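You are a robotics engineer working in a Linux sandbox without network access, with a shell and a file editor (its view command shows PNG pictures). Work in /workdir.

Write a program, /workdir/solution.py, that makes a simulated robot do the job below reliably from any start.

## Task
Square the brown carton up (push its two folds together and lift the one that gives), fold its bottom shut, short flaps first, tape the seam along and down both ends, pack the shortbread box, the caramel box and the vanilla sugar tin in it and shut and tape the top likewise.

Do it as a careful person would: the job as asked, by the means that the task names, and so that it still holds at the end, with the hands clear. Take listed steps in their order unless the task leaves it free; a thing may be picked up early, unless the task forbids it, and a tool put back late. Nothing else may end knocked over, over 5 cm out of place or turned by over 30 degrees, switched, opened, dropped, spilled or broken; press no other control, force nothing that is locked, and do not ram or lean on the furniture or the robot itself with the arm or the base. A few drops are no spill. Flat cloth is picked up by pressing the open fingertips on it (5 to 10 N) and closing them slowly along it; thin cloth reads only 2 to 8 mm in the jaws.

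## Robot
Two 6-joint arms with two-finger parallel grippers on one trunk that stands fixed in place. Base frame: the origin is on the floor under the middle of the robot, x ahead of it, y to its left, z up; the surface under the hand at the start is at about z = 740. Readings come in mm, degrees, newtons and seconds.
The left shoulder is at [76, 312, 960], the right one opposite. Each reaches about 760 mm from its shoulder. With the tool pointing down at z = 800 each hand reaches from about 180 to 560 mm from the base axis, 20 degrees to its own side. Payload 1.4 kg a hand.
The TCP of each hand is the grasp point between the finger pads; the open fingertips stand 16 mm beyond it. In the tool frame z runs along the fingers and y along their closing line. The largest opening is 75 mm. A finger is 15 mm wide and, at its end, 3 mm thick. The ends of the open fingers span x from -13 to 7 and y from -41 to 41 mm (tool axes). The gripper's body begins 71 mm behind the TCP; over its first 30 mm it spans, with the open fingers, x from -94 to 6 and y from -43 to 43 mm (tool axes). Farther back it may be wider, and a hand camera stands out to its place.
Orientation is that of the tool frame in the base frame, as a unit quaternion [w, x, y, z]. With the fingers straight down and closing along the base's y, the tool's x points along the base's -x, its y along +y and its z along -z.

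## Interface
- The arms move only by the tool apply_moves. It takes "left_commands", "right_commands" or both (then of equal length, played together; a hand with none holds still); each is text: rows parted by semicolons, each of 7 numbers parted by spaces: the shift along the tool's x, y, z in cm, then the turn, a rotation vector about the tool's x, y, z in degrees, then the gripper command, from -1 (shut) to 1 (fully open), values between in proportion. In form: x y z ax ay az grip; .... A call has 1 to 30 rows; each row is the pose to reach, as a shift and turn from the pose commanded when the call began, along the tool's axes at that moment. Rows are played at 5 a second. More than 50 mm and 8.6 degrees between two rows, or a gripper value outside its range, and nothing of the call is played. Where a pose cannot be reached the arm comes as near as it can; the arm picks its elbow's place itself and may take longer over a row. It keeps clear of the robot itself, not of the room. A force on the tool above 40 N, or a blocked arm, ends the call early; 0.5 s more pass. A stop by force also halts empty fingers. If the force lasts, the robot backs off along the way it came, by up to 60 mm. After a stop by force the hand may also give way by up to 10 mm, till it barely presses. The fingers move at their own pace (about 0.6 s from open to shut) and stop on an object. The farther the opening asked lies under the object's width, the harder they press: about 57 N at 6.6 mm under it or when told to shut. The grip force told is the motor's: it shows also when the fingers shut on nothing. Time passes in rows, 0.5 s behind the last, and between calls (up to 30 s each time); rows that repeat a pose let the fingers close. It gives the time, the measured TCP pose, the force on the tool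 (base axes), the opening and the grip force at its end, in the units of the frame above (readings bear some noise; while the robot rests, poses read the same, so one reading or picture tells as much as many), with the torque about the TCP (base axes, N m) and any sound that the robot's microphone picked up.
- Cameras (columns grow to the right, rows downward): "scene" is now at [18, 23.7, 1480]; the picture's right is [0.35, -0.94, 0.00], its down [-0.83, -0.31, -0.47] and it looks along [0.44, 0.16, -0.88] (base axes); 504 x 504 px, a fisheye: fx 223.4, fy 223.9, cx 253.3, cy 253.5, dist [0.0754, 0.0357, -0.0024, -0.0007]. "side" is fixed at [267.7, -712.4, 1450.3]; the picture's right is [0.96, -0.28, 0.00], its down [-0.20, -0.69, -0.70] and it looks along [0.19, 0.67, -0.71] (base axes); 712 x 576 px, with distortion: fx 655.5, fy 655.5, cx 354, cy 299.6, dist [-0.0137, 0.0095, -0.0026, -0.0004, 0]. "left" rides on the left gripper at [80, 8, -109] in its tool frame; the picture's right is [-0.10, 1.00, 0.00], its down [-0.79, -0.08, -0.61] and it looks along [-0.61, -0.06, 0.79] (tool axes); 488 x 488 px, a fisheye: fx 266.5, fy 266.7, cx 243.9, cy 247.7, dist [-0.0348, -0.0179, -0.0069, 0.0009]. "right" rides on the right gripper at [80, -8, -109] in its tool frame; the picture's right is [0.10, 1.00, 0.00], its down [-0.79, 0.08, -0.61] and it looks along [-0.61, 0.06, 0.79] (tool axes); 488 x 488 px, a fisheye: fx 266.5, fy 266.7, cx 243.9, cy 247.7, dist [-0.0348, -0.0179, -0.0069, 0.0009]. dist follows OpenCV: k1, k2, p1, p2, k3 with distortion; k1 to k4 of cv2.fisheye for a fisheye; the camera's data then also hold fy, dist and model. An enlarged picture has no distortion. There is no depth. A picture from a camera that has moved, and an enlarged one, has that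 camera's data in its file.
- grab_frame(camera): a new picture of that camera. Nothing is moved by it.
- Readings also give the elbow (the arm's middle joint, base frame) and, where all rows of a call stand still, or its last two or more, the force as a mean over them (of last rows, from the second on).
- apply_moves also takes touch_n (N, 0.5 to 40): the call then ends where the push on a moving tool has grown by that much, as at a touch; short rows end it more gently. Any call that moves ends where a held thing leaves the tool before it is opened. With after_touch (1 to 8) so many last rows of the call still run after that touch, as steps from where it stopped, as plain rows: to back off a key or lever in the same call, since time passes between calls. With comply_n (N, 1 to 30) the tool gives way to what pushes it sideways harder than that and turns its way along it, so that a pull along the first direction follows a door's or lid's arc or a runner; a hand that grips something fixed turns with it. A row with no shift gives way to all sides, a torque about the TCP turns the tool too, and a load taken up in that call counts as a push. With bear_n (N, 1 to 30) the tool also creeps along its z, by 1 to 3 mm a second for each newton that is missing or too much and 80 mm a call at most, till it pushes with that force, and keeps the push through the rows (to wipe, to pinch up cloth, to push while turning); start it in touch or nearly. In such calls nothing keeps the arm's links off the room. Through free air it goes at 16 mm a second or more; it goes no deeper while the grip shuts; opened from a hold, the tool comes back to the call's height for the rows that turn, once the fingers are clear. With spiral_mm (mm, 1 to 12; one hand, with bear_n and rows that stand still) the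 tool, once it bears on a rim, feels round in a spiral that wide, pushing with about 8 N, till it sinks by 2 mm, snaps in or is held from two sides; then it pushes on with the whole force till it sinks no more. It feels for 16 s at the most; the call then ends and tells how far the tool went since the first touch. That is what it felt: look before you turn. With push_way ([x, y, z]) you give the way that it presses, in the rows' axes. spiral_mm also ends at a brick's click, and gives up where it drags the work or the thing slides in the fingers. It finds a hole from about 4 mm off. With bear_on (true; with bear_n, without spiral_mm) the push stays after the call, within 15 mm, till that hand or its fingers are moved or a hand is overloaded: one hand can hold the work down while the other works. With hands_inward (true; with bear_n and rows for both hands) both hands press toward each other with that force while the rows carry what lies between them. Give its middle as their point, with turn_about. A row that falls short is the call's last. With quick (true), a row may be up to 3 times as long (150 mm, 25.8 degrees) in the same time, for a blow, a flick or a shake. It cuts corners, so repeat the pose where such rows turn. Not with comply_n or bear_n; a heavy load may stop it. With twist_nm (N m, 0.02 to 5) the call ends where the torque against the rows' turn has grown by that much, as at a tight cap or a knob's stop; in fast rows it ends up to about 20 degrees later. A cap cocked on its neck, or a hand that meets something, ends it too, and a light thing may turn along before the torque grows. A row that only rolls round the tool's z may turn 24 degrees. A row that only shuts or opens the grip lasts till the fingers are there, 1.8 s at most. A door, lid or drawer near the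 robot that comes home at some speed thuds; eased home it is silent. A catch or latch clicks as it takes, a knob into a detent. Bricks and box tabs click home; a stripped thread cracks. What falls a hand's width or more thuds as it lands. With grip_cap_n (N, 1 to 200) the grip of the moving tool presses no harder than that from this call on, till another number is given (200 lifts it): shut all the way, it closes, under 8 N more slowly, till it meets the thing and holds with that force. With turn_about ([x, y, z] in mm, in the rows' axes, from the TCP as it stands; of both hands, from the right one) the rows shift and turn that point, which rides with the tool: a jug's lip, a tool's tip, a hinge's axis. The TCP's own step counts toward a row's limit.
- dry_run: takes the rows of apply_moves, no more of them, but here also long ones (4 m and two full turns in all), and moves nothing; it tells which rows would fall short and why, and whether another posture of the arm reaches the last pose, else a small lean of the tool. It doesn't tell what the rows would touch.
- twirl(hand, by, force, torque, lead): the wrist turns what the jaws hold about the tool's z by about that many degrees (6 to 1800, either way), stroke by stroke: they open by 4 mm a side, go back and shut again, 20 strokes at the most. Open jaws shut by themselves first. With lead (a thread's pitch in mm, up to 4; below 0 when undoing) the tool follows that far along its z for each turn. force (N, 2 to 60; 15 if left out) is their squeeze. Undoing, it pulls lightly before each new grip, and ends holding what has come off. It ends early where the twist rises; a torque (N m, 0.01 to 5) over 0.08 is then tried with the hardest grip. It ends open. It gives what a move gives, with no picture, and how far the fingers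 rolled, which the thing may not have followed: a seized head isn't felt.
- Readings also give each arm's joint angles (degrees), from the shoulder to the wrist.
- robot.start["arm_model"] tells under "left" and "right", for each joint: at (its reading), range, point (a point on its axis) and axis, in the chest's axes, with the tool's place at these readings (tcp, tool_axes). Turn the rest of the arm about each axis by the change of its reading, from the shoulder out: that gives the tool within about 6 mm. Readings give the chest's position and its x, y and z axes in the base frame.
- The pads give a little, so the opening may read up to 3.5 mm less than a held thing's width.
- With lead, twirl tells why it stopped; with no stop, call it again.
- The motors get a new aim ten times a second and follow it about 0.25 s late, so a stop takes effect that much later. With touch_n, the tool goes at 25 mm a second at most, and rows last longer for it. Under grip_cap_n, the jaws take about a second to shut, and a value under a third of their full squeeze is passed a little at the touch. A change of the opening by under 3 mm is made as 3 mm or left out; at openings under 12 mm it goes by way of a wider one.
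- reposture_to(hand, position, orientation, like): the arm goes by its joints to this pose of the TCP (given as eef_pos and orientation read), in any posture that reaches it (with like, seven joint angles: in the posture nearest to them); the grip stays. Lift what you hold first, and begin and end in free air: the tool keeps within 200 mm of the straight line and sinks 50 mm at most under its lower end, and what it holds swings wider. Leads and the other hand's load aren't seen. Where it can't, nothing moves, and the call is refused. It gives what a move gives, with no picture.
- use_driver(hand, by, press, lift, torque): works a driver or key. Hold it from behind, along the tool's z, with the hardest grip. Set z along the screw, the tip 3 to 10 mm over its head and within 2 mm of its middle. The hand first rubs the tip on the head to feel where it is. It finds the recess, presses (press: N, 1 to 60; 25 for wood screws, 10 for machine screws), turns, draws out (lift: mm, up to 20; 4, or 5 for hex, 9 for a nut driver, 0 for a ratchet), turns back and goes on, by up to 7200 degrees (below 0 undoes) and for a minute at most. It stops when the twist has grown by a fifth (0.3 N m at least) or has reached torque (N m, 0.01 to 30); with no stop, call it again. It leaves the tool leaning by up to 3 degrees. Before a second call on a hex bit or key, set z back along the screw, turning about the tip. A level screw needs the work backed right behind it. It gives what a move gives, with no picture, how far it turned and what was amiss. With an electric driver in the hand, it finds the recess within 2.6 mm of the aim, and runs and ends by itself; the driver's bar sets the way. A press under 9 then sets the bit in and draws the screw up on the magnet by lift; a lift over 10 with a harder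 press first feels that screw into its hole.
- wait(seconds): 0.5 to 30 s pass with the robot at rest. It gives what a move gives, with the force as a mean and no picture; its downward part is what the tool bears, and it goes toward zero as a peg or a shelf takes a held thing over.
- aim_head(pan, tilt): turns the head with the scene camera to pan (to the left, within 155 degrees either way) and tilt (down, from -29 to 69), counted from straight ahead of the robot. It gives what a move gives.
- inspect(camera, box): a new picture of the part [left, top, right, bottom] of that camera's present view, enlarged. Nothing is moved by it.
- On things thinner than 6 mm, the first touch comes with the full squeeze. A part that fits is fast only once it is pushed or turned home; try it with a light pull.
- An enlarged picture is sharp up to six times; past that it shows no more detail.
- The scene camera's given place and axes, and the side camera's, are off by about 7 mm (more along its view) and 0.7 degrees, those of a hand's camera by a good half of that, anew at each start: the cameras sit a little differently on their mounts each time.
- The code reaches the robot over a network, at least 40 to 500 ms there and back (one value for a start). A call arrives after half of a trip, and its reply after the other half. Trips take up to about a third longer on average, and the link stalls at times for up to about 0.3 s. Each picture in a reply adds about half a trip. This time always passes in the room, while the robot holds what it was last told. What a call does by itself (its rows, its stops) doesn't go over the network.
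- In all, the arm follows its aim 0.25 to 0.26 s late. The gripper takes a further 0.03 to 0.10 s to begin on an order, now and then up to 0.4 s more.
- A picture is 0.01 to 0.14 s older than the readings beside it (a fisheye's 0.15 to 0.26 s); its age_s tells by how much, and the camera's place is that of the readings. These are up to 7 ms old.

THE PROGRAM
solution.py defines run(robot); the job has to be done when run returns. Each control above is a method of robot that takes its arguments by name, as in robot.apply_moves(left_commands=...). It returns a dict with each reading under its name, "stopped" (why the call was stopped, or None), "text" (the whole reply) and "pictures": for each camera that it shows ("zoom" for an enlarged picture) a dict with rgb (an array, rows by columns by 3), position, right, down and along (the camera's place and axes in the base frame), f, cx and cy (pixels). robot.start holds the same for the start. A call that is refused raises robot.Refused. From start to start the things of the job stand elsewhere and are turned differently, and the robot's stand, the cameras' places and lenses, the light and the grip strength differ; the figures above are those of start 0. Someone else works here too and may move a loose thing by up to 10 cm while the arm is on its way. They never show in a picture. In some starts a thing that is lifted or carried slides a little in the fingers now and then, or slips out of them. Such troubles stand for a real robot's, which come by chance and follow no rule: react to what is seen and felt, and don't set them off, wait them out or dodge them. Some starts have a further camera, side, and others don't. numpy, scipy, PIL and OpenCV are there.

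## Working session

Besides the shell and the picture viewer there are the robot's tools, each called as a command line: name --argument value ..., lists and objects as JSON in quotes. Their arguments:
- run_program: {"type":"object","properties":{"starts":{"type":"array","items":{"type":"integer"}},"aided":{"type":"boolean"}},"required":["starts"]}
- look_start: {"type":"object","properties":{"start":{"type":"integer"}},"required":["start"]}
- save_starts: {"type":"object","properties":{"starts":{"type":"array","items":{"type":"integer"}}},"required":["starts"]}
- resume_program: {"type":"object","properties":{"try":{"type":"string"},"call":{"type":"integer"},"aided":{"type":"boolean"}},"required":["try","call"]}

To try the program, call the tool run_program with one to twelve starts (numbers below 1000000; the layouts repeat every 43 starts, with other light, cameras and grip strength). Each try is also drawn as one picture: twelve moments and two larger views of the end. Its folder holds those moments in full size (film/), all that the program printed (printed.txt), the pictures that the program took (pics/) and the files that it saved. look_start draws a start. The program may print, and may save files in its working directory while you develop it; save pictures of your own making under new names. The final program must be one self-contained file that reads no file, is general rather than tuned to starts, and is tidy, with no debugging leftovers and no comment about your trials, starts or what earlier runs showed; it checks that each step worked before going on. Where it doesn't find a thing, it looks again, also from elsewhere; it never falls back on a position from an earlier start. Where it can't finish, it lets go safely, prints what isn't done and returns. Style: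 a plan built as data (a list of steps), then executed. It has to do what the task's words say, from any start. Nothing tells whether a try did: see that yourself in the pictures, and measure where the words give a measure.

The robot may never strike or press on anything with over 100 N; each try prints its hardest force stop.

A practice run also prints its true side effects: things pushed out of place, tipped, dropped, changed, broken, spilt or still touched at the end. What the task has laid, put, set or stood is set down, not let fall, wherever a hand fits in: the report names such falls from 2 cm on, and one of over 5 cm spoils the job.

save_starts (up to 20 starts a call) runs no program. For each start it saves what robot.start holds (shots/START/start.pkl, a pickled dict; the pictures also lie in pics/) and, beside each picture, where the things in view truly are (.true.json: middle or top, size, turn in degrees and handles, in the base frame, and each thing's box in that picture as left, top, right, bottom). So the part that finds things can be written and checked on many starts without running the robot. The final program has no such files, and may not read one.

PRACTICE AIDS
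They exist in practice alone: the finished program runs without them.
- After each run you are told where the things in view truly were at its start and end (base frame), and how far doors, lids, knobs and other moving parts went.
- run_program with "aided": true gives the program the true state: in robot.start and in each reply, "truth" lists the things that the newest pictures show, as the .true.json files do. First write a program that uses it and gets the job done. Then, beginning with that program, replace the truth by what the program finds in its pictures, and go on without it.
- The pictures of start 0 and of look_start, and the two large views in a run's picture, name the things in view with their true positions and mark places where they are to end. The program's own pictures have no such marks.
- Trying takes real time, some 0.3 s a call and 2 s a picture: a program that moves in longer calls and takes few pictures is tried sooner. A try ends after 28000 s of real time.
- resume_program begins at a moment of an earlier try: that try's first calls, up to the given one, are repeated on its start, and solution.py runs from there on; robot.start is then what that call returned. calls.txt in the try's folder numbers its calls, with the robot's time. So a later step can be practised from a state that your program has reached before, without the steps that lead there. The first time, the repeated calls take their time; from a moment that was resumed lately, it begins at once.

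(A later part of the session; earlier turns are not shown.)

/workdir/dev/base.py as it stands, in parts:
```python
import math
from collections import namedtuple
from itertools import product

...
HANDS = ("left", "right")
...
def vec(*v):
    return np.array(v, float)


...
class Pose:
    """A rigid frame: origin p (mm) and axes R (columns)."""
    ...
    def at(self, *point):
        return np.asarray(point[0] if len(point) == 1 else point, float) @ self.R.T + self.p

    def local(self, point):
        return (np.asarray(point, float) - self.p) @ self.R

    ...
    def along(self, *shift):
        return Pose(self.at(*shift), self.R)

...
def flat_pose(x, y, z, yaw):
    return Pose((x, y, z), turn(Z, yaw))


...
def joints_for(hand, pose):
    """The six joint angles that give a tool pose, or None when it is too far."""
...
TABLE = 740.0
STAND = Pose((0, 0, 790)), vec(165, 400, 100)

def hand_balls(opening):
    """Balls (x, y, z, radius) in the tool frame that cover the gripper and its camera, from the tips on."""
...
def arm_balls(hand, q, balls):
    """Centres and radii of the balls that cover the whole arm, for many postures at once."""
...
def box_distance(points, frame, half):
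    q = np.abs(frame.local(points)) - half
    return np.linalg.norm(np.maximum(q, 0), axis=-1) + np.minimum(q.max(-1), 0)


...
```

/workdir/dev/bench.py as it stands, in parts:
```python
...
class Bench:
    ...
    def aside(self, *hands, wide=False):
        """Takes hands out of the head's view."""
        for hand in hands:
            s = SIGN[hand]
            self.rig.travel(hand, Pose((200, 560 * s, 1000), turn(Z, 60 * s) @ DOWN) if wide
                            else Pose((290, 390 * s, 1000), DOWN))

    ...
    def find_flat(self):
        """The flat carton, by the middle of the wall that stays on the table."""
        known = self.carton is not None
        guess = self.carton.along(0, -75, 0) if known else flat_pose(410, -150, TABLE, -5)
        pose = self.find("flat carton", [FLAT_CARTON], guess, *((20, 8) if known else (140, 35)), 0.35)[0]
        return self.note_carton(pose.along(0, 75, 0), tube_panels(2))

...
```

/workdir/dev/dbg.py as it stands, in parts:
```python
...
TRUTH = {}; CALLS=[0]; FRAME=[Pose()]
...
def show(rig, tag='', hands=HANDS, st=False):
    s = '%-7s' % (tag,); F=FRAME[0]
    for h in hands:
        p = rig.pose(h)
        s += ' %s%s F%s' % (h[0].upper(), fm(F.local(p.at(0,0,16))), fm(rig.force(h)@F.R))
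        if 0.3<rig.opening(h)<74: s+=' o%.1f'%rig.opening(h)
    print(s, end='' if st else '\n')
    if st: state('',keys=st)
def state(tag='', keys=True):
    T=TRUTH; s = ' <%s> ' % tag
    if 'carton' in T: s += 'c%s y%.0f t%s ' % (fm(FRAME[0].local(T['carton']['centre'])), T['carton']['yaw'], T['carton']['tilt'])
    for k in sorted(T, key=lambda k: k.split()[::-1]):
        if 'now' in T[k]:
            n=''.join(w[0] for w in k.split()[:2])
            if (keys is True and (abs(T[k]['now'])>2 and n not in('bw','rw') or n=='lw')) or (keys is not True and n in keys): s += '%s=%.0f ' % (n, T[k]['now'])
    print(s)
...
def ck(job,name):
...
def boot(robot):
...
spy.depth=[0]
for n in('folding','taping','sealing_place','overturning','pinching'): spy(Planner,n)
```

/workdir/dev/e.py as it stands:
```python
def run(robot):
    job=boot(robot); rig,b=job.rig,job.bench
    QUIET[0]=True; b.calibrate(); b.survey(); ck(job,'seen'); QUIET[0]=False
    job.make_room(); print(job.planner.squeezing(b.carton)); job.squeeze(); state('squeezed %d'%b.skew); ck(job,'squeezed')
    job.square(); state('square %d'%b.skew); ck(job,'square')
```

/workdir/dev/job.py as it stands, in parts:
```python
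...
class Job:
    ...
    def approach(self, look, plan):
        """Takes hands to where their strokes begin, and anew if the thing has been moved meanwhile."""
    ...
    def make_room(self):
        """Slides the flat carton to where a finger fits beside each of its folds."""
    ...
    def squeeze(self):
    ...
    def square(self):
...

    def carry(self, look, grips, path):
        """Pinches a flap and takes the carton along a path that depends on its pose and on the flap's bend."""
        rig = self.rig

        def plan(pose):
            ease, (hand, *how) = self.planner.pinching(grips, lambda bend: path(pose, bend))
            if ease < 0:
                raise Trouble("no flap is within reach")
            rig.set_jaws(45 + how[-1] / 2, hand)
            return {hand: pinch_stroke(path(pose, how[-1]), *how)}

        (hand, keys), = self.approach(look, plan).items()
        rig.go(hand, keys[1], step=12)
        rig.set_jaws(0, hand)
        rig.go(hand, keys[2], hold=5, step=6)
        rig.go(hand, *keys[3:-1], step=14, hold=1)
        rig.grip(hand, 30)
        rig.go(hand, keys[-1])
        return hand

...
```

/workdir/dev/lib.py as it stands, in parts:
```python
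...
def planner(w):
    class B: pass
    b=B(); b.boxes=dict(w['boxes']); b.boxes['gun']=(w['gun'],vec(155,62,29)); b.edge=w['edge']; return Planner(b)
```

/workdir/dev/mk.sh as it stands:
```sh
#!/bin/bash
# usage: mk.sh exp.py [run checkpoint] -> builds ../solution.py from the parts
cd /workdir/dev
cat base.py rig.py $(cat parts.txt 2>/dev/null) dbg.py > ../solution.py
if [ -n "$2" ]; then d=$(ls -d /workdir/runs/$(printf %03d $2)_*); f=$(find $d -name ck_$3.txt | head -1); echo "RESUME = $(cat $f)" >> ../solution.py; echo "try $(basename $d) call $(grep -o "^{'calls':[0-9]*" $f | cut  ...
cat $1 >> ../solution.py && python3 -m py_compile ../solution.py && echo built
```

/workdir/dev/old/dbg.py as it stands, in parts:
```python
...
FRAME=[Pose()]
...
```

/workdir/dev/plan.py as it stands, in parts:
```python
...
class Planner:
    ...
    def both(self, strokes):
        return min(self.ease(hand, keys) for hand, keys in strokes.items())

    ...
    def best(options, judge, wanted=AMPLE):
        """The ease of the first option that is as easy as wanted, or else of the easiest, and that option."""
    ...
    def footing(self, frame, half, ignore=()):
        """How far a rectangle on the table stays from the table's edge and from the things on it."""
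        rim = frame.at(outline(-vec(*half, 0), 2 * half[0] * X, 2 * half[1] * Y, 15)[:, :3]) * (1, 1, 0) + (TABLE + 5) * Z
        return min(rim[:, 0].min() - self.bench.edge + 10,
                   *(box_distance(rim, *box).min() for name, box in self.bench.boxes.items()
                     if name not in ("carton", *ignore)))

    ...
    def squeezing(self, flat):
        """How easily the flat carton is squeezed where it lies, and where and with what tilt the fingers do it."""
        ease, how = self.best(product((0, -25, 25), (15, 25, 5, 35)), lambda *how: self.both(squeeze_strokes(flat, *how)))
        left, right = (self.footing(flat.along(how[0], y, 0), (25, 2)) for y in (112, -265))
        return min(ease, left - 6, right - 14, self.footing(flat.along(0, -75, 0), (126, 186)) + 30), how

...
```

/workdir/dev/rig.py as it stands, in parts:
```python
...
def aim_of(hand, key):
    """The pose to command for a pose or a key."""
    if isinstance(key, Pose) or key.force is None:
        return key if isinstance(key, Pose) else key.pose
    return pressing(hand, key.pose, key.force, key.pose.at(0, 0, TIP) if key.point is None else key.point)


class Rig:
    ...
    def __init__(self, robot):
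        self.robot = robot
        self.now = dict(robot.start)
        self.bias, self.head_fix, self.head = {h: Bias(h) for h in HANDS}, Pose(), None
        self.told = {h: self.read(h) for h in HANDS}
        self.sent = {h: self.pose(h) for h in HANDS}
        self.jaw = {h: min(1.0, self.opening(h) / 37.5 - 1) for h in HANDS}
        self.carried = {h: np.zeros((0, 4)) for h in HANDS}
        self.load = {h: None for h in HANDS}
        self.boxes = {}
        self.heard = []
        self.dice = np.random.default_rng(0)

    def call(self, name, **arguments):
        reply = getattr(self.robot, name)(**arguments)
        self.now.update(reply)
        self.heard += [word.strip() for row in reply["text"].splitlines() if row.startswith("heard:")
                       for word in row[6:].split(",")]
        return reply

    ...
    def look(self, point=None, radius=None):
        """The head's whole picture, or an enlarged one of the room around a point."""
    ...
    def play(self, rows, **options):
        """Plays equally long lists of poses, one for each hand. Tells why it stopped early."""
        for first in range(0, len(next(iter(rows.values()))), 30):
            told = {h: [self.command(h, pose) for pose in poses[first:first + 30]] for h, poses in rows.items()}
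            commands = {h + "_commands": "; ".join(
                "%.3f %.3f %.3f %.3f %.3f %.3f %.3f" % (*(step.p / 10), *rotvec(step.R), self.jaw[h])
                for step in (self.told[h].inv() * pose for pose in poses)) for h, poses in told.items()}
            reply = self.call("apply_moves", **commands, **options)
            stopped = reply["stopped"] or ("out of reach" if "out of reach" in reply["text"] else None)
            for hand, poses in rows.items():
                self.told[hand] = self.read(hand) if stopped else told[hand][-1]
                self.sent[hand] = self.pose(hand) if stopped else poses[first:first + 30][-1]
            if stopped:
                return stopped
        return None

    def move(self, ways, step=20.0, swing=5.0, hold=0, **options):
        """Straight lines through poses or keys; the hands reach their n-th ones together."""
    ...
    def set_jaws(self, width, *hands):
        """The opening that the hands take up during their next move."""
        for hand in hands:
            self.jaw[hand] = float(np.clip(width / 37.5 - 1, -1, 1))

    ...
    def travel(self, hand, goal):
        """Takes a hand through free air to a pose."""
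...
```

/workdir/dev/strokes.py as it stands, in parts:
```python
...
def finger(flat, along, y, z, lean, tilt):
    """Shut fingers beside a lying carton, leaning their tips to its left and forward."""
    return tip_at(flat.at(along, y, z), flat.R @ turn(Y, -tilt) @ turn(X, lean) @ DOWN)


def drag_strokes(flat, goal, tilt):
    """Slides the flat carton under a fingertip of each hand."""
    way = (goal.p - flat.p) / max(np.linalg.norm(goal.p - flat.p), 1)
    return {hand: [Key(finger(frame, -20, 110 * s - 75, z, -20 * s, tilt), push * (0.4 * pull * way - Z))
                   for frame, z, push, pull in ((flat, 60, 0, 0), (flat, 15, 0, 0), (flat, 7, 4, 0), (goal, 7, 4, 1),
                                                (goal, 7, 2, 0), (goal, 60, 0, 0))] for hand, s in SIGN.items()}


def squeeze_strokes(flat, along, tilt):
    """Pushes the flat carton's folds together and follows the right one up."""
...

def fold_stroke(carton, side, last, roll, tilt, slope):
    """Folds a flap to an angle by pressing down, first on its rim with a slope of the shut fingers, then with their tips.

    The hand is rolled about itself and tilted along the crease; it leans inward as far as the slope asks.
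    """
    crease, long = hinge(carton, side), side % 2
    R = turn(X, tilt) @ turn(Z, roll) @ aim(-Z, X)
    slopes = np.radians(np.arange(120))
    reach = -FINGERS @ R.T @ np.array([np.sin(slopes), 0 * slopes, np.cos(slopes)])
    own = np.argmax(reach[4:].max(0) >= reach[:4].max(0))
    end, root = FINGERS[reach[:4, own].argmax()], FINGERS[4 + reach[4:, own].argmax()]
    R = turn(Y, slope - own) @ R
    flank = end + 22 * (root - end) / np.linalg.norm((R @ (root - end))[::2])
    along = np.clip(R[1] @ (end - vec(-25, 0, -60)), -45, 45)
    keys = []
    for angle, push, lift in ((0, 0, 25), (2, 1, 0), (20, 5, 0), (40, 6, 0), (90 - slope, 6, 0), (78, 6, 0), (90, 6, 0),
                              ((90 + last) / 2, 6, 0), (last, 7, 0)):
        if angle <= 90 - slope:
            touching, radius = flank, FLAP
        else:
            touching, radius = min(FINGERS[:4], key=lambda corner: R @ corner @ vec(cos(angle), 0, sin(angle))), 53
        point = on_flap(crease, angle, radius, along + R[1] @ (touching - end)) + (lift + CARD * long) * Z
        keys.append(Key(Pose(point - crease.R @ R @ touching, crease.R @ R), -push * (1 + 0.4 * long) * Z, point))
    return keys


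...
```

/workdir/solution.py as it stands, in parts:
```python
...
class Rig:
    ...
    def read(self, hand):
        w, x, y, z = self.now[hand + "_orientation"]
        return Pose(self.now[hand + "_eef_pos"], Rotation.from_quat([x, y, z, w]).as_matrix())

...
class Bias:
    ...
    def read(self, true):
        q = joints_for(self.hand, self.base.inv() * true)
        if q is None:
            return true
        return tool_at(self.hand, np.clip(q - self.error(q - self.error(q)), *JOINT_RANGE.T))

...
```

```bash
cd /workdir/dev; sed -i "s/'overturning','pinching'/'overturning','shifting','raising'/" dbg.py
cat > lint.py <<'E'
import sys,runpy,ast,builtins
src=open('/workdir/solution.py').read(); G=runpy.run_path('/workdir/solution.py'); tree=ast.parse(src)
bound=set(G)|set(dir(builtins))|{'RESUME'}
for f in tree.body:
    if isinstance(f,(ast.FunctionDef,ast.ClassDef)):
      for g in ([f] if isinstance(f,ast.FunctionDef) else [m for m in f.body if isinstance(m,ast.FunctionDef)]):
        loc={n.id for n in ast.walk(g) if isinstance(n,ast.Name) and not isinstance(n.ctx,ast.Load)}|{n.arg for n in ast.walk(g) if isinstance(n,ast.arg)}|{n.name for n in ast.walk(g) if isinstance(n,(ast.FunctionDef,ast.ClassDef,ast.ExceptHandler))}|{(a.asname or a.name) for n in ast.walk(g) if isinstance(n,(ast.Import,ast.ImportFrom)) for a in n.names}
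        for n in ast.walk(g):
            if isinstance(n,ast.Name) and n.id not in loc|bound: print('UNDEFINED',g.name,n.id,n.lineno)
attrs={n.attr for n in ast.walk(tree) if isinstance(n,ast.Attribute) and not isinstance(n.ctx,ast.Load)}|{n.name for n in ast.walk(tree) if isinstance(n,ast.FunctionDef)}
for n in ast.walk(tree):
    if isinstance(n,ast.Attribute) and n.attr not in attrs and ((isinstance(n.value,ast.Name) and n.value.id in('rig','bench','job','b','planner')) or (isinstance(n.value,ast.Attribute) and n.value.attr in('rig','bench','planner'))) and n.attr!='__dict__': print('NO ATTR',n.attr,n.lineno)
print('built')
E
sed -i 's#python3 -m py_compile ../solution.py && echo built#python3 lint.py#' mk.sh; ./mk.sh e.py
```

```text
NO ATTR pinching 1434
NO ATTR getvalue 1532
built
```

run_program --starts '[2]' --aided true

```text
start 2: the program crashed; ended at 209 s after 86 calls; force stops 0; side effects: parcel back is still touched; parcel left is still touched; picture: runs/057_start2/film.png
truly, at the start (base frame, mm): brown carton middle [352.0, -149.0, 742.0], turned -92.0 degrees; shortbread box middle [535.0, 68.0, 769.0], turned 85.0 degrees; brown carton inside top [307.0, -147.0, 818.0], turned -92.0 degrees; caramel box middle [430.0, 73.0, 766.0], turned 90.0 degrees; vanilla sugar tin middle [325.0, 89.0, 768.0], turned 94.0 degrees; brown carton left bottom flap middle [268.0, -110.0, 748.0], turned to 0.0 degrees (shut 90.0, open 0.0); brown carton front bottom flap middle [263.0, -145.0, 742.0], turned to 0.0 degrees (shut 90.0, open 0.0); brown carton left wall middle [353.0, -114.0, 748.0], turned to 2.0 degrees (shut 90.0, open 0.0); brown carton back bottom flap middle [257.0, -295.0, 751.0], turned to 0.0 degrees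 (shut 90.0, open 0.0); brown carton back wall middle [345.0, -299.0, 751.0], turned to 178.0 degrees (shut 90.0, open 0.0); brown carton left top flap middle [438.0, -117.0, 748.0], turned to 0.0 degrees (shut 90.0, open 0.0); brown carton front top flap middle [441.0, -153.0, 742.0], turned to 0.0 degrees (shut 90.0, open 0.0); brown carton back top flap middle [434.0, -302.0, 751.0], turned to 0.0 degrees (shut 90.0, open 0.0); sweets board middle [430.0, 73.0, 744.0], turned 90.0 degrees; red tape gun middle [343.0, -512.0, 778.0], turned 4.0 degrees
truly, at the end (base frame, mm): brown carton middle [347.0, -144.0, 742.0], turned -92.0 degrees; shortbread box middle [535.0, 68.0, 769.0], turned 85.0 degrees; brown carton inside top [302.0, -143.0, 818.0], turned -92.0 degrees; caramel box middle [430.0, 73.0, 766.0], turned 90.0 degrees; vanilla sugar tin middle [325.0, 89.0, 768.0], turned 94.0 degrees; brown carton left wall middle [348.0, -109.0, 748.0], turned to 2.0 degrees (shut 90.0, open 0.0); brown carton left bottom flap middle [263.0, -107.0, 748.0], turned to 0.0 degrees (shut 90.0, open 0.0); brown carton back wall middle [342.0, -294.0, 751.0], turned to 178.0 degrees (shut 90.0, open 0.0); brown carton back bottom flap middle [253.0, -292.0, 751.0], turned to 0.0 degrees (shut 90.0, open 0.0); brown carton front bottom flap middle [258.0, -142.0, 742.0], turned to 0.1 degrees (shut 90.0, open 0.0); brown carton left top flap middle [432.0, -111.0, 748.0], turned to 0.0 degrees (shut 90.0, open 0.0); brown carton back top flap middle [431.0, -297.0, 751.0], turned to 0.0 degrees (shut 90.0, open 0.0); brown carton front top flap middle [435.0, -147.0, 742.0], turned to 0.0 degrees (shut 90.0, open 0.0); red tape gun middle [343.0, -512.0, 778.0],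 turned 4.0 degrees; tape board middle [355.0, -514.0, 744.0], turned -91.0 degrees; sweets board middle [430.0, 73.0, 744.0], turned 90.0 degrees
truly, parts that move: brown carton left bottom flap turns from 90 (shut) to 0 (open) degrees: 0 at the start, 0 to 0 on the way, 0 at the end; brown carton front bottom flap turns from 90 (shut) to 0 (open) degrees: 0 at the start, 0 to 0.1 on the way, 0.1 at the end; brown carton left wall turns from 90 (shut) to 0 (open) degrees: 2 at the start, 2 to 2 on the way, 2 at the end; brown carton back bottom flap turns from 90 (shut) to 0 (open) degrees: 0 at the start, 0 to 0 on the way, 0 at the end; brown carton back wall turns from 90 (shut) to 0 (open) degrees: 178 at the start, 178 to 178 on the way, 178 at the end; brown carton left top flap turns from 90 (shut) to 0 (open) degrees: 0 at the start, 0 to 0 on the way, 0 at the end; brown carton front top flap turns from 90 (shut) to 0 (open) degrees: 0 at the start, 0 to 0 on the way, 0 at the end; brown carton back top flap turns from 90 (shut) to 0 (open) degrees: 0 at the start, 0 to 0 on the way, 0 at the end
ck seen 80
  see flat cart (347 -224 -2) sc 0.70 k0 err (-2.2 -0.5 0.1)
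  see flat cart (348 -225 -2) sc 0.69 k0 err (-1.6 -1.1 -0.2)
  see flat cart (348 -225 -2) sc 0.71 k0 err (-1.6 -1.1 -0.1)
   ! 86 right hand out of reach, approached as far as the arm can: row 16 (row 16: the arm would meet the robot's body; short by 4.0 mm an
Traceback (most recent call last):
  File "solution.py", line 1577, in run
    job.make_room(); print(job.planner.squeezing(b.carton)); job.squeeze(); state('squeezed %d'%b.skew); ck(job,'squeezed')
    ~~~~~~~~~~~~~^^
  File "solution.py", line 1400, in make_room
    rig.move(self.approach(bench.find_flat, lambda flat: drag_strokes(flat, goal, 20)), step=8)
    ~~~~~~~~^^^^^^^^^^^^^^^^^^^^^^^^^^^^^^^^^^^^^^^^^^^^^^^^^^^^^^^^^^^^^^^^^^^^^^^^^^^^^^^^^^^
  File "solution.py", line 444, in move
    raise Trouble("a move was stopped: %s" % stopped)
<run_path>.Trouble: a move was stopped: out of reach
```

```bash
cd /workdir/dev; tail -1 ../runs/057_start2/calls.txt | cut -c1-600; cat > t.py <<'E'
from lib import *
flat=flat_pose(348,-225,740,-2).along(0,75,0)
for tilt in (20,10,0):
  K=drag_strokes(flat,flat.along(0,16,0),tilt)['right']
  for k in K[:4]:
    for p in (k.pose,aim_of('right',k)):
        c,r=arm_balls('right',joints_for('right',p),hand_balls(0)); d=box_distance(c[0],*STAND)-r
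        print(tilt,'%.0f(%d)'%(d.min(),d.argmin()),end=' ')
  print()
E
python3 t.py; grep -rh "robot's body" ../runs/*/printed.txt | head
```

```text
86 209.0 s apply_moves
20 12(24) 20 12(24) 20 12(24) 20 12(24) 20 12(24) 20 7(24) 20 12(24) 20 5(24) 
10 26(25) 10 26(25) 10 26(25) 10 26(25) 10 26(25) 10 26(25) 10 26(25) 10 26(25) 
0 26(25) 0 26(25) 0 26(25) 0 26(25) 0 26(25) 0 26(25) 0 26(25) 0 26(25) 
   ! 86 right hand out of reach, approached as far as the arm can: row 16 (row 16: the arm would meet the robot's body; short by 4.0 mm an
```

```bash
cd /workdir/dev; python3 - <<'E'
s=open('base.py').read()
s=s.replace("STAND = Pose((0, 0, 790)), vec(165, 400, 100)","STAND = Pose((0, 0, 790)), vec(172, 407, 107)").replace("import math\n","import math\nimport re\n")
open('base.py','w').write(s)
s=open('rig.py').read()
s=s.replace('''            stopped = reply["stopped"] or ("out of reach" if "out of reach" in reply["text"] else None)
            for hand, poses in rows.items():
''','''            stopped = reply["stopped"]
            short = [float(mm) for mm in re.findall(r"short by ([\\d.]+) mm", reply["text"])]
            if max(short, default=0) > 15:
                stopped = stopped or "out of reach"
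            for hand, poses in rows.items():
                self.adrift[hand] |= bool(stopped or short)
''')
s=s.replace('''        self.boxes = {}
''','''        self.adrift = {h: False for h in HANDS}
        self.boxes = {}
''')
s+='''        if self.adrift[hand]:
            self.anchor(hand)

    def anchor(self, hand):
        """Gives the motors their aim outright: after a move that fell short it is known only roughly."""
        x, y, z, w = Rotation.from_matrix(self.told[hand].R).as_quat()
        try:
            self.call("reposture_to", hand=hand, position=self.told[hand].p.tolist(), orientation=[w, x, y, z],
                      like=list(self.now[hand + "_joint angles"]))
            self.adrift[hand] = False
        except self.robot.Refused:
            pass
'''
open('rig.py','w').write(s)
s=open('job.py').read()
a=s.index('    def carry'); b=s.index('    def fold')
s=s[:a]+s[b:]
s=s.replace('''            rig.move(self.approach(bench.find_flat, lambda flat: drag_strokes(flat, goal, 20)), step=8)
''','''            how = self.planner.best(product((0, 30), (20, 10, 0)), lambda *how: self.planner.both(drag_strokes(flat, goal, *how)))[1]
            rig.move(self.approach(bench.find_flat, lambda flat: drag_strokes(flat, goal, *how)), step=8)
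''')
open('job.py','w').write(s)
s=open('strokes.py').read()
s=s.replace("def drag_strokes(flat, goal, tilt):","def drag_strokes(flat, goal, along, tilt):").replace("finger(frame, -20, 110","finger(frame, along, 110").replace("(0.4 * pull * way - Z)","(0.5 * pull * way - Z)")
open('strokes.py','w').write(s)
E
sed -i "s/and n.attr!='__dict__'/and n.attr not in('__dict__','getvalue')/" lint.py
cat > e.py <<'E'
def run(robot):
    job=boot(robot); rig,b=job.rig,job.bench; rig.adrift={h:True for h in HANDS}
    b.aside(*HANDS); print(rig.adrift); show(rig)
    job.make_room(); print(job.planner.squeezing(b.carton)); job.squeeze(); state('squeezed %d'%b.skew); ck(job,'squeezed')
    job.square(); state('square %d'%b.skew); ck(job,'square')
E
./mk.sh e.py 57 seen
```

```text
try 057_start2 call 80
built
```

resume_program --try "057_start2" --call 80 --aided true

```text
start 2: the program crashed; ended at 335 s after 41 calls; force stops 0; side effects: parcel board a was pushed out of place; picture: runs/058_start2/film.png
truly, at the start (base frame, mm): brown carton middle [352.0, -149.0, 742.0], turned -92.0 degrees; shortbread box middle [535.0, 68.0, 769.0], turned 85.0 degrees; brown carton inside top [307.0, -147.0, 818.0], turned -92.0 degrees; caramel box middle [430.0, 73.0, 766.0], turned 90.0 degrees; vanilla sugar tin middle [325.0, 89.0, 768.0], turned 94.0 degrees; brown carton left bottom flap middle [268.0, -110.0, 748.0], turned to 0.0 degrees (shut 90.0, open 0.0); brown carton front bottom flap middle [263.0, -145.0, 742.0], turned to 0.0 degrees (shut 90.0, open 0.0); brown carton left wall middle [353.0, -114.0, 748.0], turned to 2.0 degrees (shut 90.0, open 0.0); brown carton back bottom flap middle [257.0, -295.0, 751.0], turned to 0.0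 degrees (shut 90.0, open 0.0); brown carton back wall middle [345.0, -299.0, 751.0], turned to 178.0 degrees (shut 90.0, open 0.0); brown carton left top flap middle [438.0, -117.0, 748.0], turned to 0.0 degrees (shut 90.0, open 0.0); brown carton front top flap middle [441.0, -153.0, 742.0], turned to 0.0 degrees (shut 90.0, open 0.0); brown carton back top flap middle [434.0, -302.0, 751.0], turned to 0.0 degrees (shut 90.0, open 0.0); sweets board middle [430.0, 73.0, 744.0], turned 90.0 degrees; red tape gun middle [343.0, -512.0, 778.0], turned 4.0 degrees
truly, at the end (base frame, mm): brown carton middle [389.0, -55.0, 742.0], turned -100.0 degrees; shortbread box middle [543.0, 107.0, 769.0], turned 76.0 degrees; brown carton inside top [345.0, -47.0, 818.0], turned -100.0 degrees; caramel box middle [440.0, 131.0, 766.0], turned 80.0 degrees; vanilla sugar tin middle [340.0, 164.0, 768.0], turned 85.0 degrees; red tape gun middle [343.0, -512.0, 778.0], turned 4.0 degrees; tape board middle [355.0, -514.0, 744.0], turned -91.0 degrees; brown carton right bottom flap middle [273.0, -222.0, 744.0], turned to -0.0 degrees (shut 90.0, open 0.0); brown carton back wall middle [363.0, -203.0, 751.0], turned to 178.0 degrees (shut 90.0, open 0.0); brown carton back bottom flap middle [275.0, -187.0, 751.0], turned to 0.0 degrees (shut 90.0, open 0.0); brown carton back top flap middle [450.0, -218.0, 751.0], turned to 0.0 degrees (shut 90.0, open 0.0); sweets board middle [441.0, 132.0, 744.0], turned 80.0 degrees; brown carton front bottom flap middle [302.0, -39.0, 742.0], turned to 0.0 degrees (shut 90.0, open 0.0)
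truly, parts that move: brown carton left bottom flap turns from 90 (shut) to 0 (open) degrees: 0 at the start, 0 to 0 on the way, 0 at the end; brown carton front bottom flap turns from 90 (shut) to 0 (open) degrees: 0 at the start, 0 to 0.1 on the way, 0 at the end; brown carton left wall turns from 90 (shut) to 0 (open) degrees: 2 at the start, 2 to 2 on the way, 2 at the end; brown carton back bottom flap turns from 90 (shut) to 0 (open) degrees: 0 at the start, 0 to 0 on the way, 0 at the end; brown carton back wall turns from 90 (shut) to 0 (open) degrees: 178 at the start, 178 to 178 on the way, 178 at the end; brown carton left top flap turns from 90 (shut) to 0 (open) degrees: 0 at the start, 0 to 0 on the way, 0 at the end; brown carton front top flap turns from 90 (shut) to 0 (open) degrees: 0 at the start, 0 to 0.1 on the way, 0.1 at the end; brown carton back top flap turns from 90 (shut) to 0 (open) degrees: 0 at the start, 0 to 0 on the way, 0 at the end
{'left': False, 'right': False}
        L(290 391 984) F(-1 0 -0) R(290 -390 983) F(1 0 -0)
  see flat cart (347 -224 -2) sc 0.69 k0 err (-2.2 -0.5 0.1)
  see flat cart (348 -224 -2) sc 0.69 k0 err (-1.6 -0.5 -0.1)
  see flat cart (348 -225 -2) sc 0.70 k0 err (-1.6 -1.1 -0.2)
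  see flat cart (333 -212 -3) sc 0.62 k0 err (-1.0 -1.0 0.4)
  see flat cart (333 -212 -3) sc 0.62 k0 err (-1.0 -1.0 0.4)
  see flat cart (333 -212 -3) sc 0.66 k0 err (-1.0 -1.0 0.4)
  see flat cart (345 -209 -4) sc 0.64 k0 err (-1.5 -1.7 0.2)
  see flat cart (345 -209 -4) sc 0.66 k0 err (-1.5 -1.1 0.2)
  see flat cart (345 -209 -4) sc 0.71 k0 err (-1.5 -1.1 0.2)
(np.float64(-1.8206712661082634), (-25, 35))
  see flat cart (389 -209 -5) sc 0.63 k0 err (-1.3 -1.3 -0.3)
  see flat cart (389 -209 -5) sc 0.63 k0 err (-1.3 -1.3 -0.5)
   ! 114 right hand out of reach, approached as far as the arm can: row 27 (row 27: the arm would meet the robot's body; short by 6.0 mm an
   ! 115 right hand out of reach, approached as far as the arm can: row 1 (row 1: the arm would meet the robot's body; short by 7.0 mm and 
   ! 116 right hand out of reach, approached as far as the arm can: row 1 (row 1: the arm would meet the robot's body; short by 4.0 mm and 
  see lying car (380 -106 -10) sc 0.41 k0 err (-9.0 -50.7 0.3)
Traceback (most recent call last):
  File "solution.py", line 1567, in run
    job.make_room(); print(job.planner.squeezing(b.carton)); job.squeeze(); state('squeezed %d'%b.skew); ck(job,'squeezed')
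                                                             ~~~~~~~~~~~^^
  File "solution.py", line 1431, in squeeze
    raise Trouble("the carton has stayed flat")
<run_path>.Trouble: the carton has stayed flat
```

View /workdir/runs/058_start2/film.png

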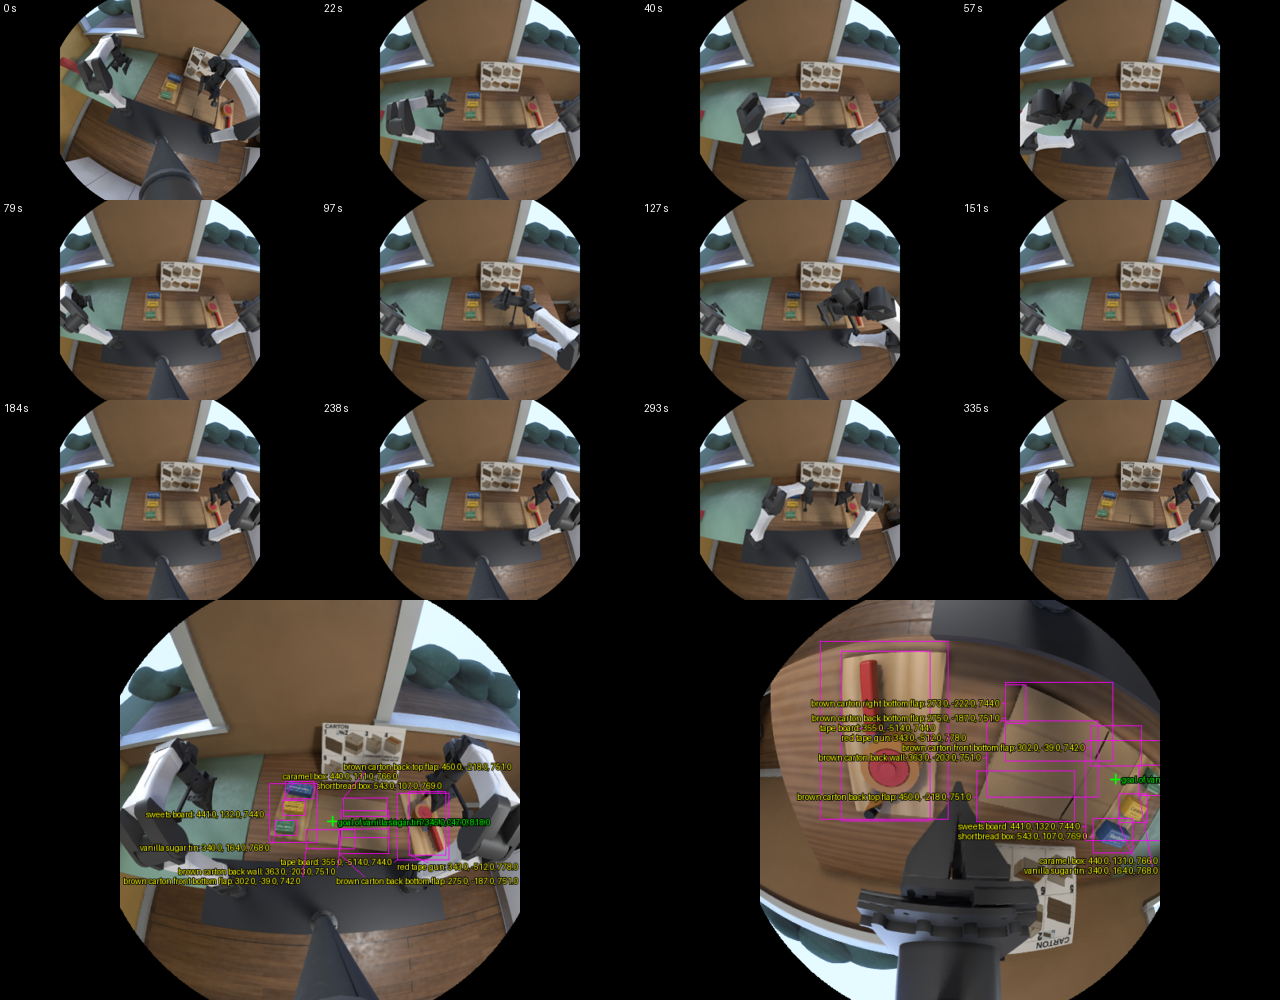

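```bash
cd /workdir; awk '/^def run/{f=1} f' runs/021_start14/solution.py | head -40; cut -c1-150 runs/021_start14/printed.txt | head -30
```

```text
def run(robot):
    rig,W=boot(robot)
    T = truth(rig)
    C = carton_truth(T); FRAME[0]=C
    def tip(y, z, lean, x=0):
        R = C.R @ turn(X, lean) @ DOWN
        return Pose(C.at(x, y, z) - 16 * R[:, 2], R)
    rig.call('aim_head', pan=-10, tilt=58); rig.look('scene')
    rig.grip(0,'left','right',rows=1)
    L,Rr=-35,0
    rig.swing_to(left=tip(128,130,L), right=tip(-276,130,Rr))
    rig.move(left=tip(128,25,L), right=tip(-276,25,Rr))
    zs={}
    for h,y,l in (('left',128,L),('right',-276,Rr)):
        rig.go(h,tip(y,-15,l),step=4,touch_n=4)
        zs[h]=C.local(rig.pose(h).at(0,0,16))[2]
    zl,zr=zs['left']-1,zs['right']-1; print(zl,zr)
    e=C.R[:,1]
    for f,a,l in ((0,0,0),(5,0,0),(15,4,0),(26,8,0),(20,15,0),(8,28,0),(4,45,0),(3,60,-3),(3,75,-6),(2,85,-9),(2,95,-10)):
        r=152
        y=-113-r*math.cos(math.radians(a))+3*(a==0); z=zr+(r-22*a/90)*math.sin(math.radians(a))
        rig.move(left=pressing('left',tip(107+a/15,zl,L),-f*e), right=pressing('right',tip(y,z,l),f*e),step=8,swing=2.5,hold=0)
        if a in(8,15,45,95): show(rig,'%d/%d'%(f,a),['right'],st=True)
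    rig.go('right',[tip(-170,zr+135,0),tip(-200,zr+135,0),tip(-240,zr+160,10)],step=10); state(rig,'free')
    W.update(zl=zl,zr=zr); ck(rig,'sq',W)
    rig.grip(50,'right',rows=1)
    def cr(a,sh=0,dy=0,dz=0,f=0,v=0):
        y=-111-150*math.cos(math.radians(a))-sh; z=zr+150*math.sin(math.radians(a))+5
        return pressing('right',tip(y+23+dy,z-10+dz,25),f*e-v*Z)
    rig.go('right',[cr(39,0,-40,50),cr(39,0,-25,0),cr(39)],step=10); show(rig,'in',['right'],st=True)
    for a,sh,f,v in ((55,25,2,1),(70,60,2,2),(85,100,1.5,3),(95,125,1,4)):
        rig.move(right=cr(a,sh,f=f,v=v),left=pressing('left',tip(113-sh,zl+2,L),-(f+v*0.6)*e),step=8); show(rig,'%d'%a,st=True)
    rig.go('left',[tip(30,40,L),tip(200,200,L)]); state(rig,'left off')
    for a,f,v in ((110,1,5),(125,0.5,4),(140,0,3),(150,0,3)):
        rig.go('right',cr(a,125,f=f,v=v),step=8); show(rig,'%d'%a,['right'],st=True)
    rig.go('right',[cr(a,125,dz=5) for a in (140,125,110,100)]+[cr(95,125,dz=25),cr(90,125,dy=-10,dz=70)],step=8); state(rig,'free')
    ck(rig,'square',W)
    zoom(rig,'scene',C.at(0,-100,50),480)
-5.446554536411894 -1.6987211266874738
26/8    R(6 -251 20) d(-15 -104 -33) F(1 -23 1) dr(-26 2 -2) <> c(1 -3 2) y-100 t0 lw=9 
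20/15   R(8 -249 39) d(-10 -81 -20) F(1 -17 2) dr(-19 2 -1) <> c(1 -4 2) y-100 t0 lw=16 
4/45    R(-1 -222 97) d(-6 -21 -4) F(-1 -4 -0) dr(-5 1 -0) <> c(-2 -1 3) y-101 t1 lw=39 
2/95    R(-6 -112 146) d(-8 -24 20) F(-1 -3 6) dr(-4 1 1) <> c(-0 2 2) y-101 t0 lw=87 
 <free> c(-1 2 2) y-101 t0 lw=32 
ck sq 19
in      R(-3 -208 89) d(-3 -3 1) F(1 -1 0) o50.0 <> c(-2 3 2) y-101 t0 lw=32 
55      L(-1 88 -3) d(-0 11 -4) F(1 2 0) dr(2 -0 0) R(-4 -201 114) d(-4 -7 -3) F(-2 -0 0) o50.2 <> c(1 -18 2) y-102 t0 lw=47 
70      L(3 61 -3) d(4 21 -5) F(-1 7 1) dr(4 -1 1) R(-2 -202 133) d(-2 -7 -0) F(0 -4 4) o50.2 <> c(4 -44 2) y-103 t0 lw=59 
85      L(8 44 -3) d(8 44 -5) F(-2 14 6) dr(6 -0 3) R(-2 -205 139) d(-2 -5 1) F(-0 -4 4) o50.2 <> c(6 -59 2) y-104 t0 lw=64 
95      L(11 32 -2) d(11 57 -5) F(0 16 6) dr(9 0 4) R(-1 -206 143) d(-0 -4 8) F(-1 -4 7) o50.5 <> c(9 -71 2) y-104 t0 lw=69 
 <left off> c(0 -1 2) y-104 t0 lw=27 
110     R(-5 -169 124) d(-3 -2 1) F(-1 -2 -0) o50.0 <> c(0 -1 2) y-104 t0 lw=27 
125     R(-6 -135 107) d(-3 -3 1) F(-2 -3 1) o50.0 <> c(0 -1 2) y-104 t0 lw=27 
140     R(-7 -109 82) d(-4 -4 1) F(-0 -1 -0) o50.0 <> c(-0 5 2) y-104 t0 lw=23 
150     R(-7 -94 61) d(-4 -4 2) F(-2 -1 1) o50.0 <> c(-0 15 2) y-104 t0 lw=14 
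 <free> c(-0 15 2) y-104 t0 lw=15 
ck square 31
```

```bash
cd /workdir/dev; cat > e.py <<'E'
def run(robot):
    job=boot(robot); rig,b=job.rig,job.bench
    b.aside(*HANDS); flat=b.find_flat(); FRAME[0]=flat; rig.set_jaws(0,*HANDS)
    K=drag_strokes(flat,flat.along(20,16,0),30,10)
    for h in HANDS: rig.travel(h,K[h][0].pose)
    for i in range(1,6): rig.move({h:[K[h][i]] for h in HANDS},step=6); show(rig,'d%d'%i,st=True)
    b.aside(*HANDS); flat=b.find_flat(); FRAME[0]=flat; ck(job,'dragged')
    P=job.planner; print([P.footing(flat.along(x,y,0),(25,2)) for y in (112,-265) for x in (-25,25)], P.squeezing(flat))
    K=squeeze_strokes(flat,25,20)
    for h in HANDS: rig.travel(h,K[h][0].pose)
    for i in range(1,8):
        rig.move({h:[K[h][i]] for h in HANDS},step=6); show(rig,'s%d'%i,st=True)
        if i in(2,4): rig.look(flat.at(0,112,0),70); rig.look(flat.at(0,-265,0),70)
        if abs(flat.local(vec(*TRUTH['carton']['centre']))[1])>15: break
E
./mk.sh e.py 57 seen
```

```text
try 057_start2 call 80
built
```

resume_program --try "057_start2" --call 80 --aided true

```text
start 2: the program ran to its end; ended at 233 s after 20 calls; force stops 0; side effects: parcel back is still touched; picture: runs/059_start2/film.png
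truly, at the start (base frame, mm): brown carton middle [352.0, -149.0, 742.0], turned -92.0 degrees; shortbread box middle [535.0, 68.0, 769.0], turned 85.0 degrees; brown carton inside top [307.0, -147.0, 818.0], turned -92.0 degrees; caramel box middle [430.0, 73.0, 766.0], turned 90.0 degrees; vanilla sugar tin middle [325.0, 89.0, 768.0], turned 94.0 degrees; brown carton left bottom flap middle [268.0, -110.0, 748.0], turned to 0.0 degrees (shut 90.0, open 0.0); brown carton front bottom flap middle [263.0, -145.0, 742.0], turned to 0.0 degrees (shut 90.0, open 0.0); brown carton left wall middle [353.0, -114.0, 748.0], turned to 2.0 degrees (shut 90.0, open 0.0); brown carton back bottom flap middle [257.0, -295.0, 751.0], turned to 0.0 degrees (shut 90.0, open 0.0); brown carton back wall middle [345.0, -299.0, 751.0], turned to 178.0 degrees (shut 90.0, open 0.0); brown carton left top flap middle [438.0, -117.0, 748.0], turned to 0.0 degrees (shut 90.0, open 0.0); brown carton front top flap middle [441.0, -153.0, 742.0], turned to 0.0 degrees (shut 90.0, open 0.0); brown carton back top flap middle [434.0, -302.0, 751.0], turned to 0.0 degrees (shut 90.0, open 0.0); sweets board middle [430.0, 73.0, 744.0], turned 90.0 degrees; red tape gun middle [343.0, -512.0, 778.0], turned 4.0 degrees
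truly, at the end (base frame, mm): brown carton middle [367.0, -121.0, 743.0], turned -94.0 degrees; shortbread box middle [535.0, 68.0, 769.0], turned 85.0 degrees; brown carton inside top [323.0, -120.0, 820.0], turned -94.0 degrees; caramel box middle [430.0, 73.0, 766.0], turned 90.0 degrees; vanilla sugar tin middle [325.0, 89.0, 768.0], turned 94.0 degrees; brown carton left wall middle [370.0, -86.0, 750.0], turned to 2.0 degrees (shut 90.0, open 0.0); brown carton right wall middle [356.0, -306.0, 743.0], turned to 2.0 degrees (shut 90.0, open 0.0); brown carton left top flap middle [454.0, -92.0, 750.0], turned to 0.0 degrees (shut 90.0, open 0.0); brown carton left bottom flap middle [285.0, -81.0, 750.0], turned to 0.0 degrees (shut 90.0, open 0.0); brown carton front top flap middle [456.0, -127.0, 743.0], turned to 0.0 degrees (shut 90.0, open 0.0); brown carton back wall middle [358.0, -271.0, 750.0], turned to 178.0 degrees (shut 90.0, open 0.0); red tape gun middle [343.0, -512.0, 778.0], turned 4.0 degrees; sweets board middle [430.0, 73.0, 744.0], turned 90.0 degrees; brown carton right bottom flap middle [271.0, -301.0, 743.0], turned to -0.0 degrees (shut 90.0, open 0.0); tape board middle [355.0, -514.0, 744.0], turned -91.0 degrees; brown carton front bottom flap middle [279.0, -116.0, 743.0], turned to 0.0 degrees (shut 90.0, open 0.0)
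truly, parts that move: brown carton left bottom flap turns from 90 (shut) to 0 (open) degrees: 0 at the start, 0 to 0 on the way, 0 at the end; brown carton front bottom flap turns from 90 (shut) to 0 (open) degrees: 0 at the start, 0 to 0 on the way, 0 at the end; brown carton left wall turns from 90 (shut) to 0 (open) degrees: 2 at the start, 2 to 2 on the way, 2 at the end; brown carton back bottom flap turns from 90 (shut) to 0 (open) degrees: 0 at the start, 0 to 0 on the way, 0 at the end; brown carton back wall turns from 90 (shut) to 0 (open) degrees: 178 at the start, 178 to 178 on the way, 178 at the end; brown carton left top flap turns from 90 (shut) to 0 (open) degrees: 0 at the start, 0 to 0 on the way, 0 at the end; brown carton front top flap turns from 90 (shut) to 0 (open) degrees: 0 at the start, 0 to 0 on the way, 0 at the end; brown carton back top flap turns from 90 (shut) to 0 (open) degrees: 0 at the start, 0 to 0 on the way, 0 at the end
  see flat cart (347 -224 -2) sc 0.70 k0 err (-2.2 -0.5 0.1)
d1      L(31 34 19) F(-1 1 1) R(31 -187 17) F(1 -0 -0) <> c(2 1 2) y-92 t0 lw=2 
d2      L(25 42 1) F(-0 1 4) R(27 -187 4) F(0 0 1) <> c(2 1 2) y-92 t0 lw=2 
d3      L(46 58 1) F(-2 0 3) R(54 -169 4) F(1 -1 2) <> c(16 11 2) y-93 t0 lw=2 
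d4      L(44 56 2) F(-1 1 0) R(50 -171 5) F(1 -1 -0) <> c(16 11 2) y-93 t0 lw=2 
d5      L(47 52 54) F(-2 2 -1) R(48 -168 57) F(1 -0 -1) <> c(16 11 2) y-93 t0 lw=2 
  see flat cart (362 -215 -2) sc 0.66 k0 err (-0.6 -1.0 0.8)
ck dragged 93
[np.float64(14.775819573367656), np.float64(16.411310776001002), np.float64(7.3890118700097105), np.float64(6.033479942691031)] (np.float64(-7.288754093649629), (0, 35))
s1      L(27 121 18) F(0 0 0) R(26 -274 17) F(1 0 1) <> c(2 1 2) y-93 t0 lw=2 
s2      L(20 126 -4) F(-0 -0 0) R(23 -273 1) F(1 -0 1) <> c(2 1 2) y-93 t0 lw=2 
s3      L(23 88 12) F(1 0 0) R(18 -244 -3) F(-0 -2 1) <> c(2 19 3) y-94 t1 lw=2
```

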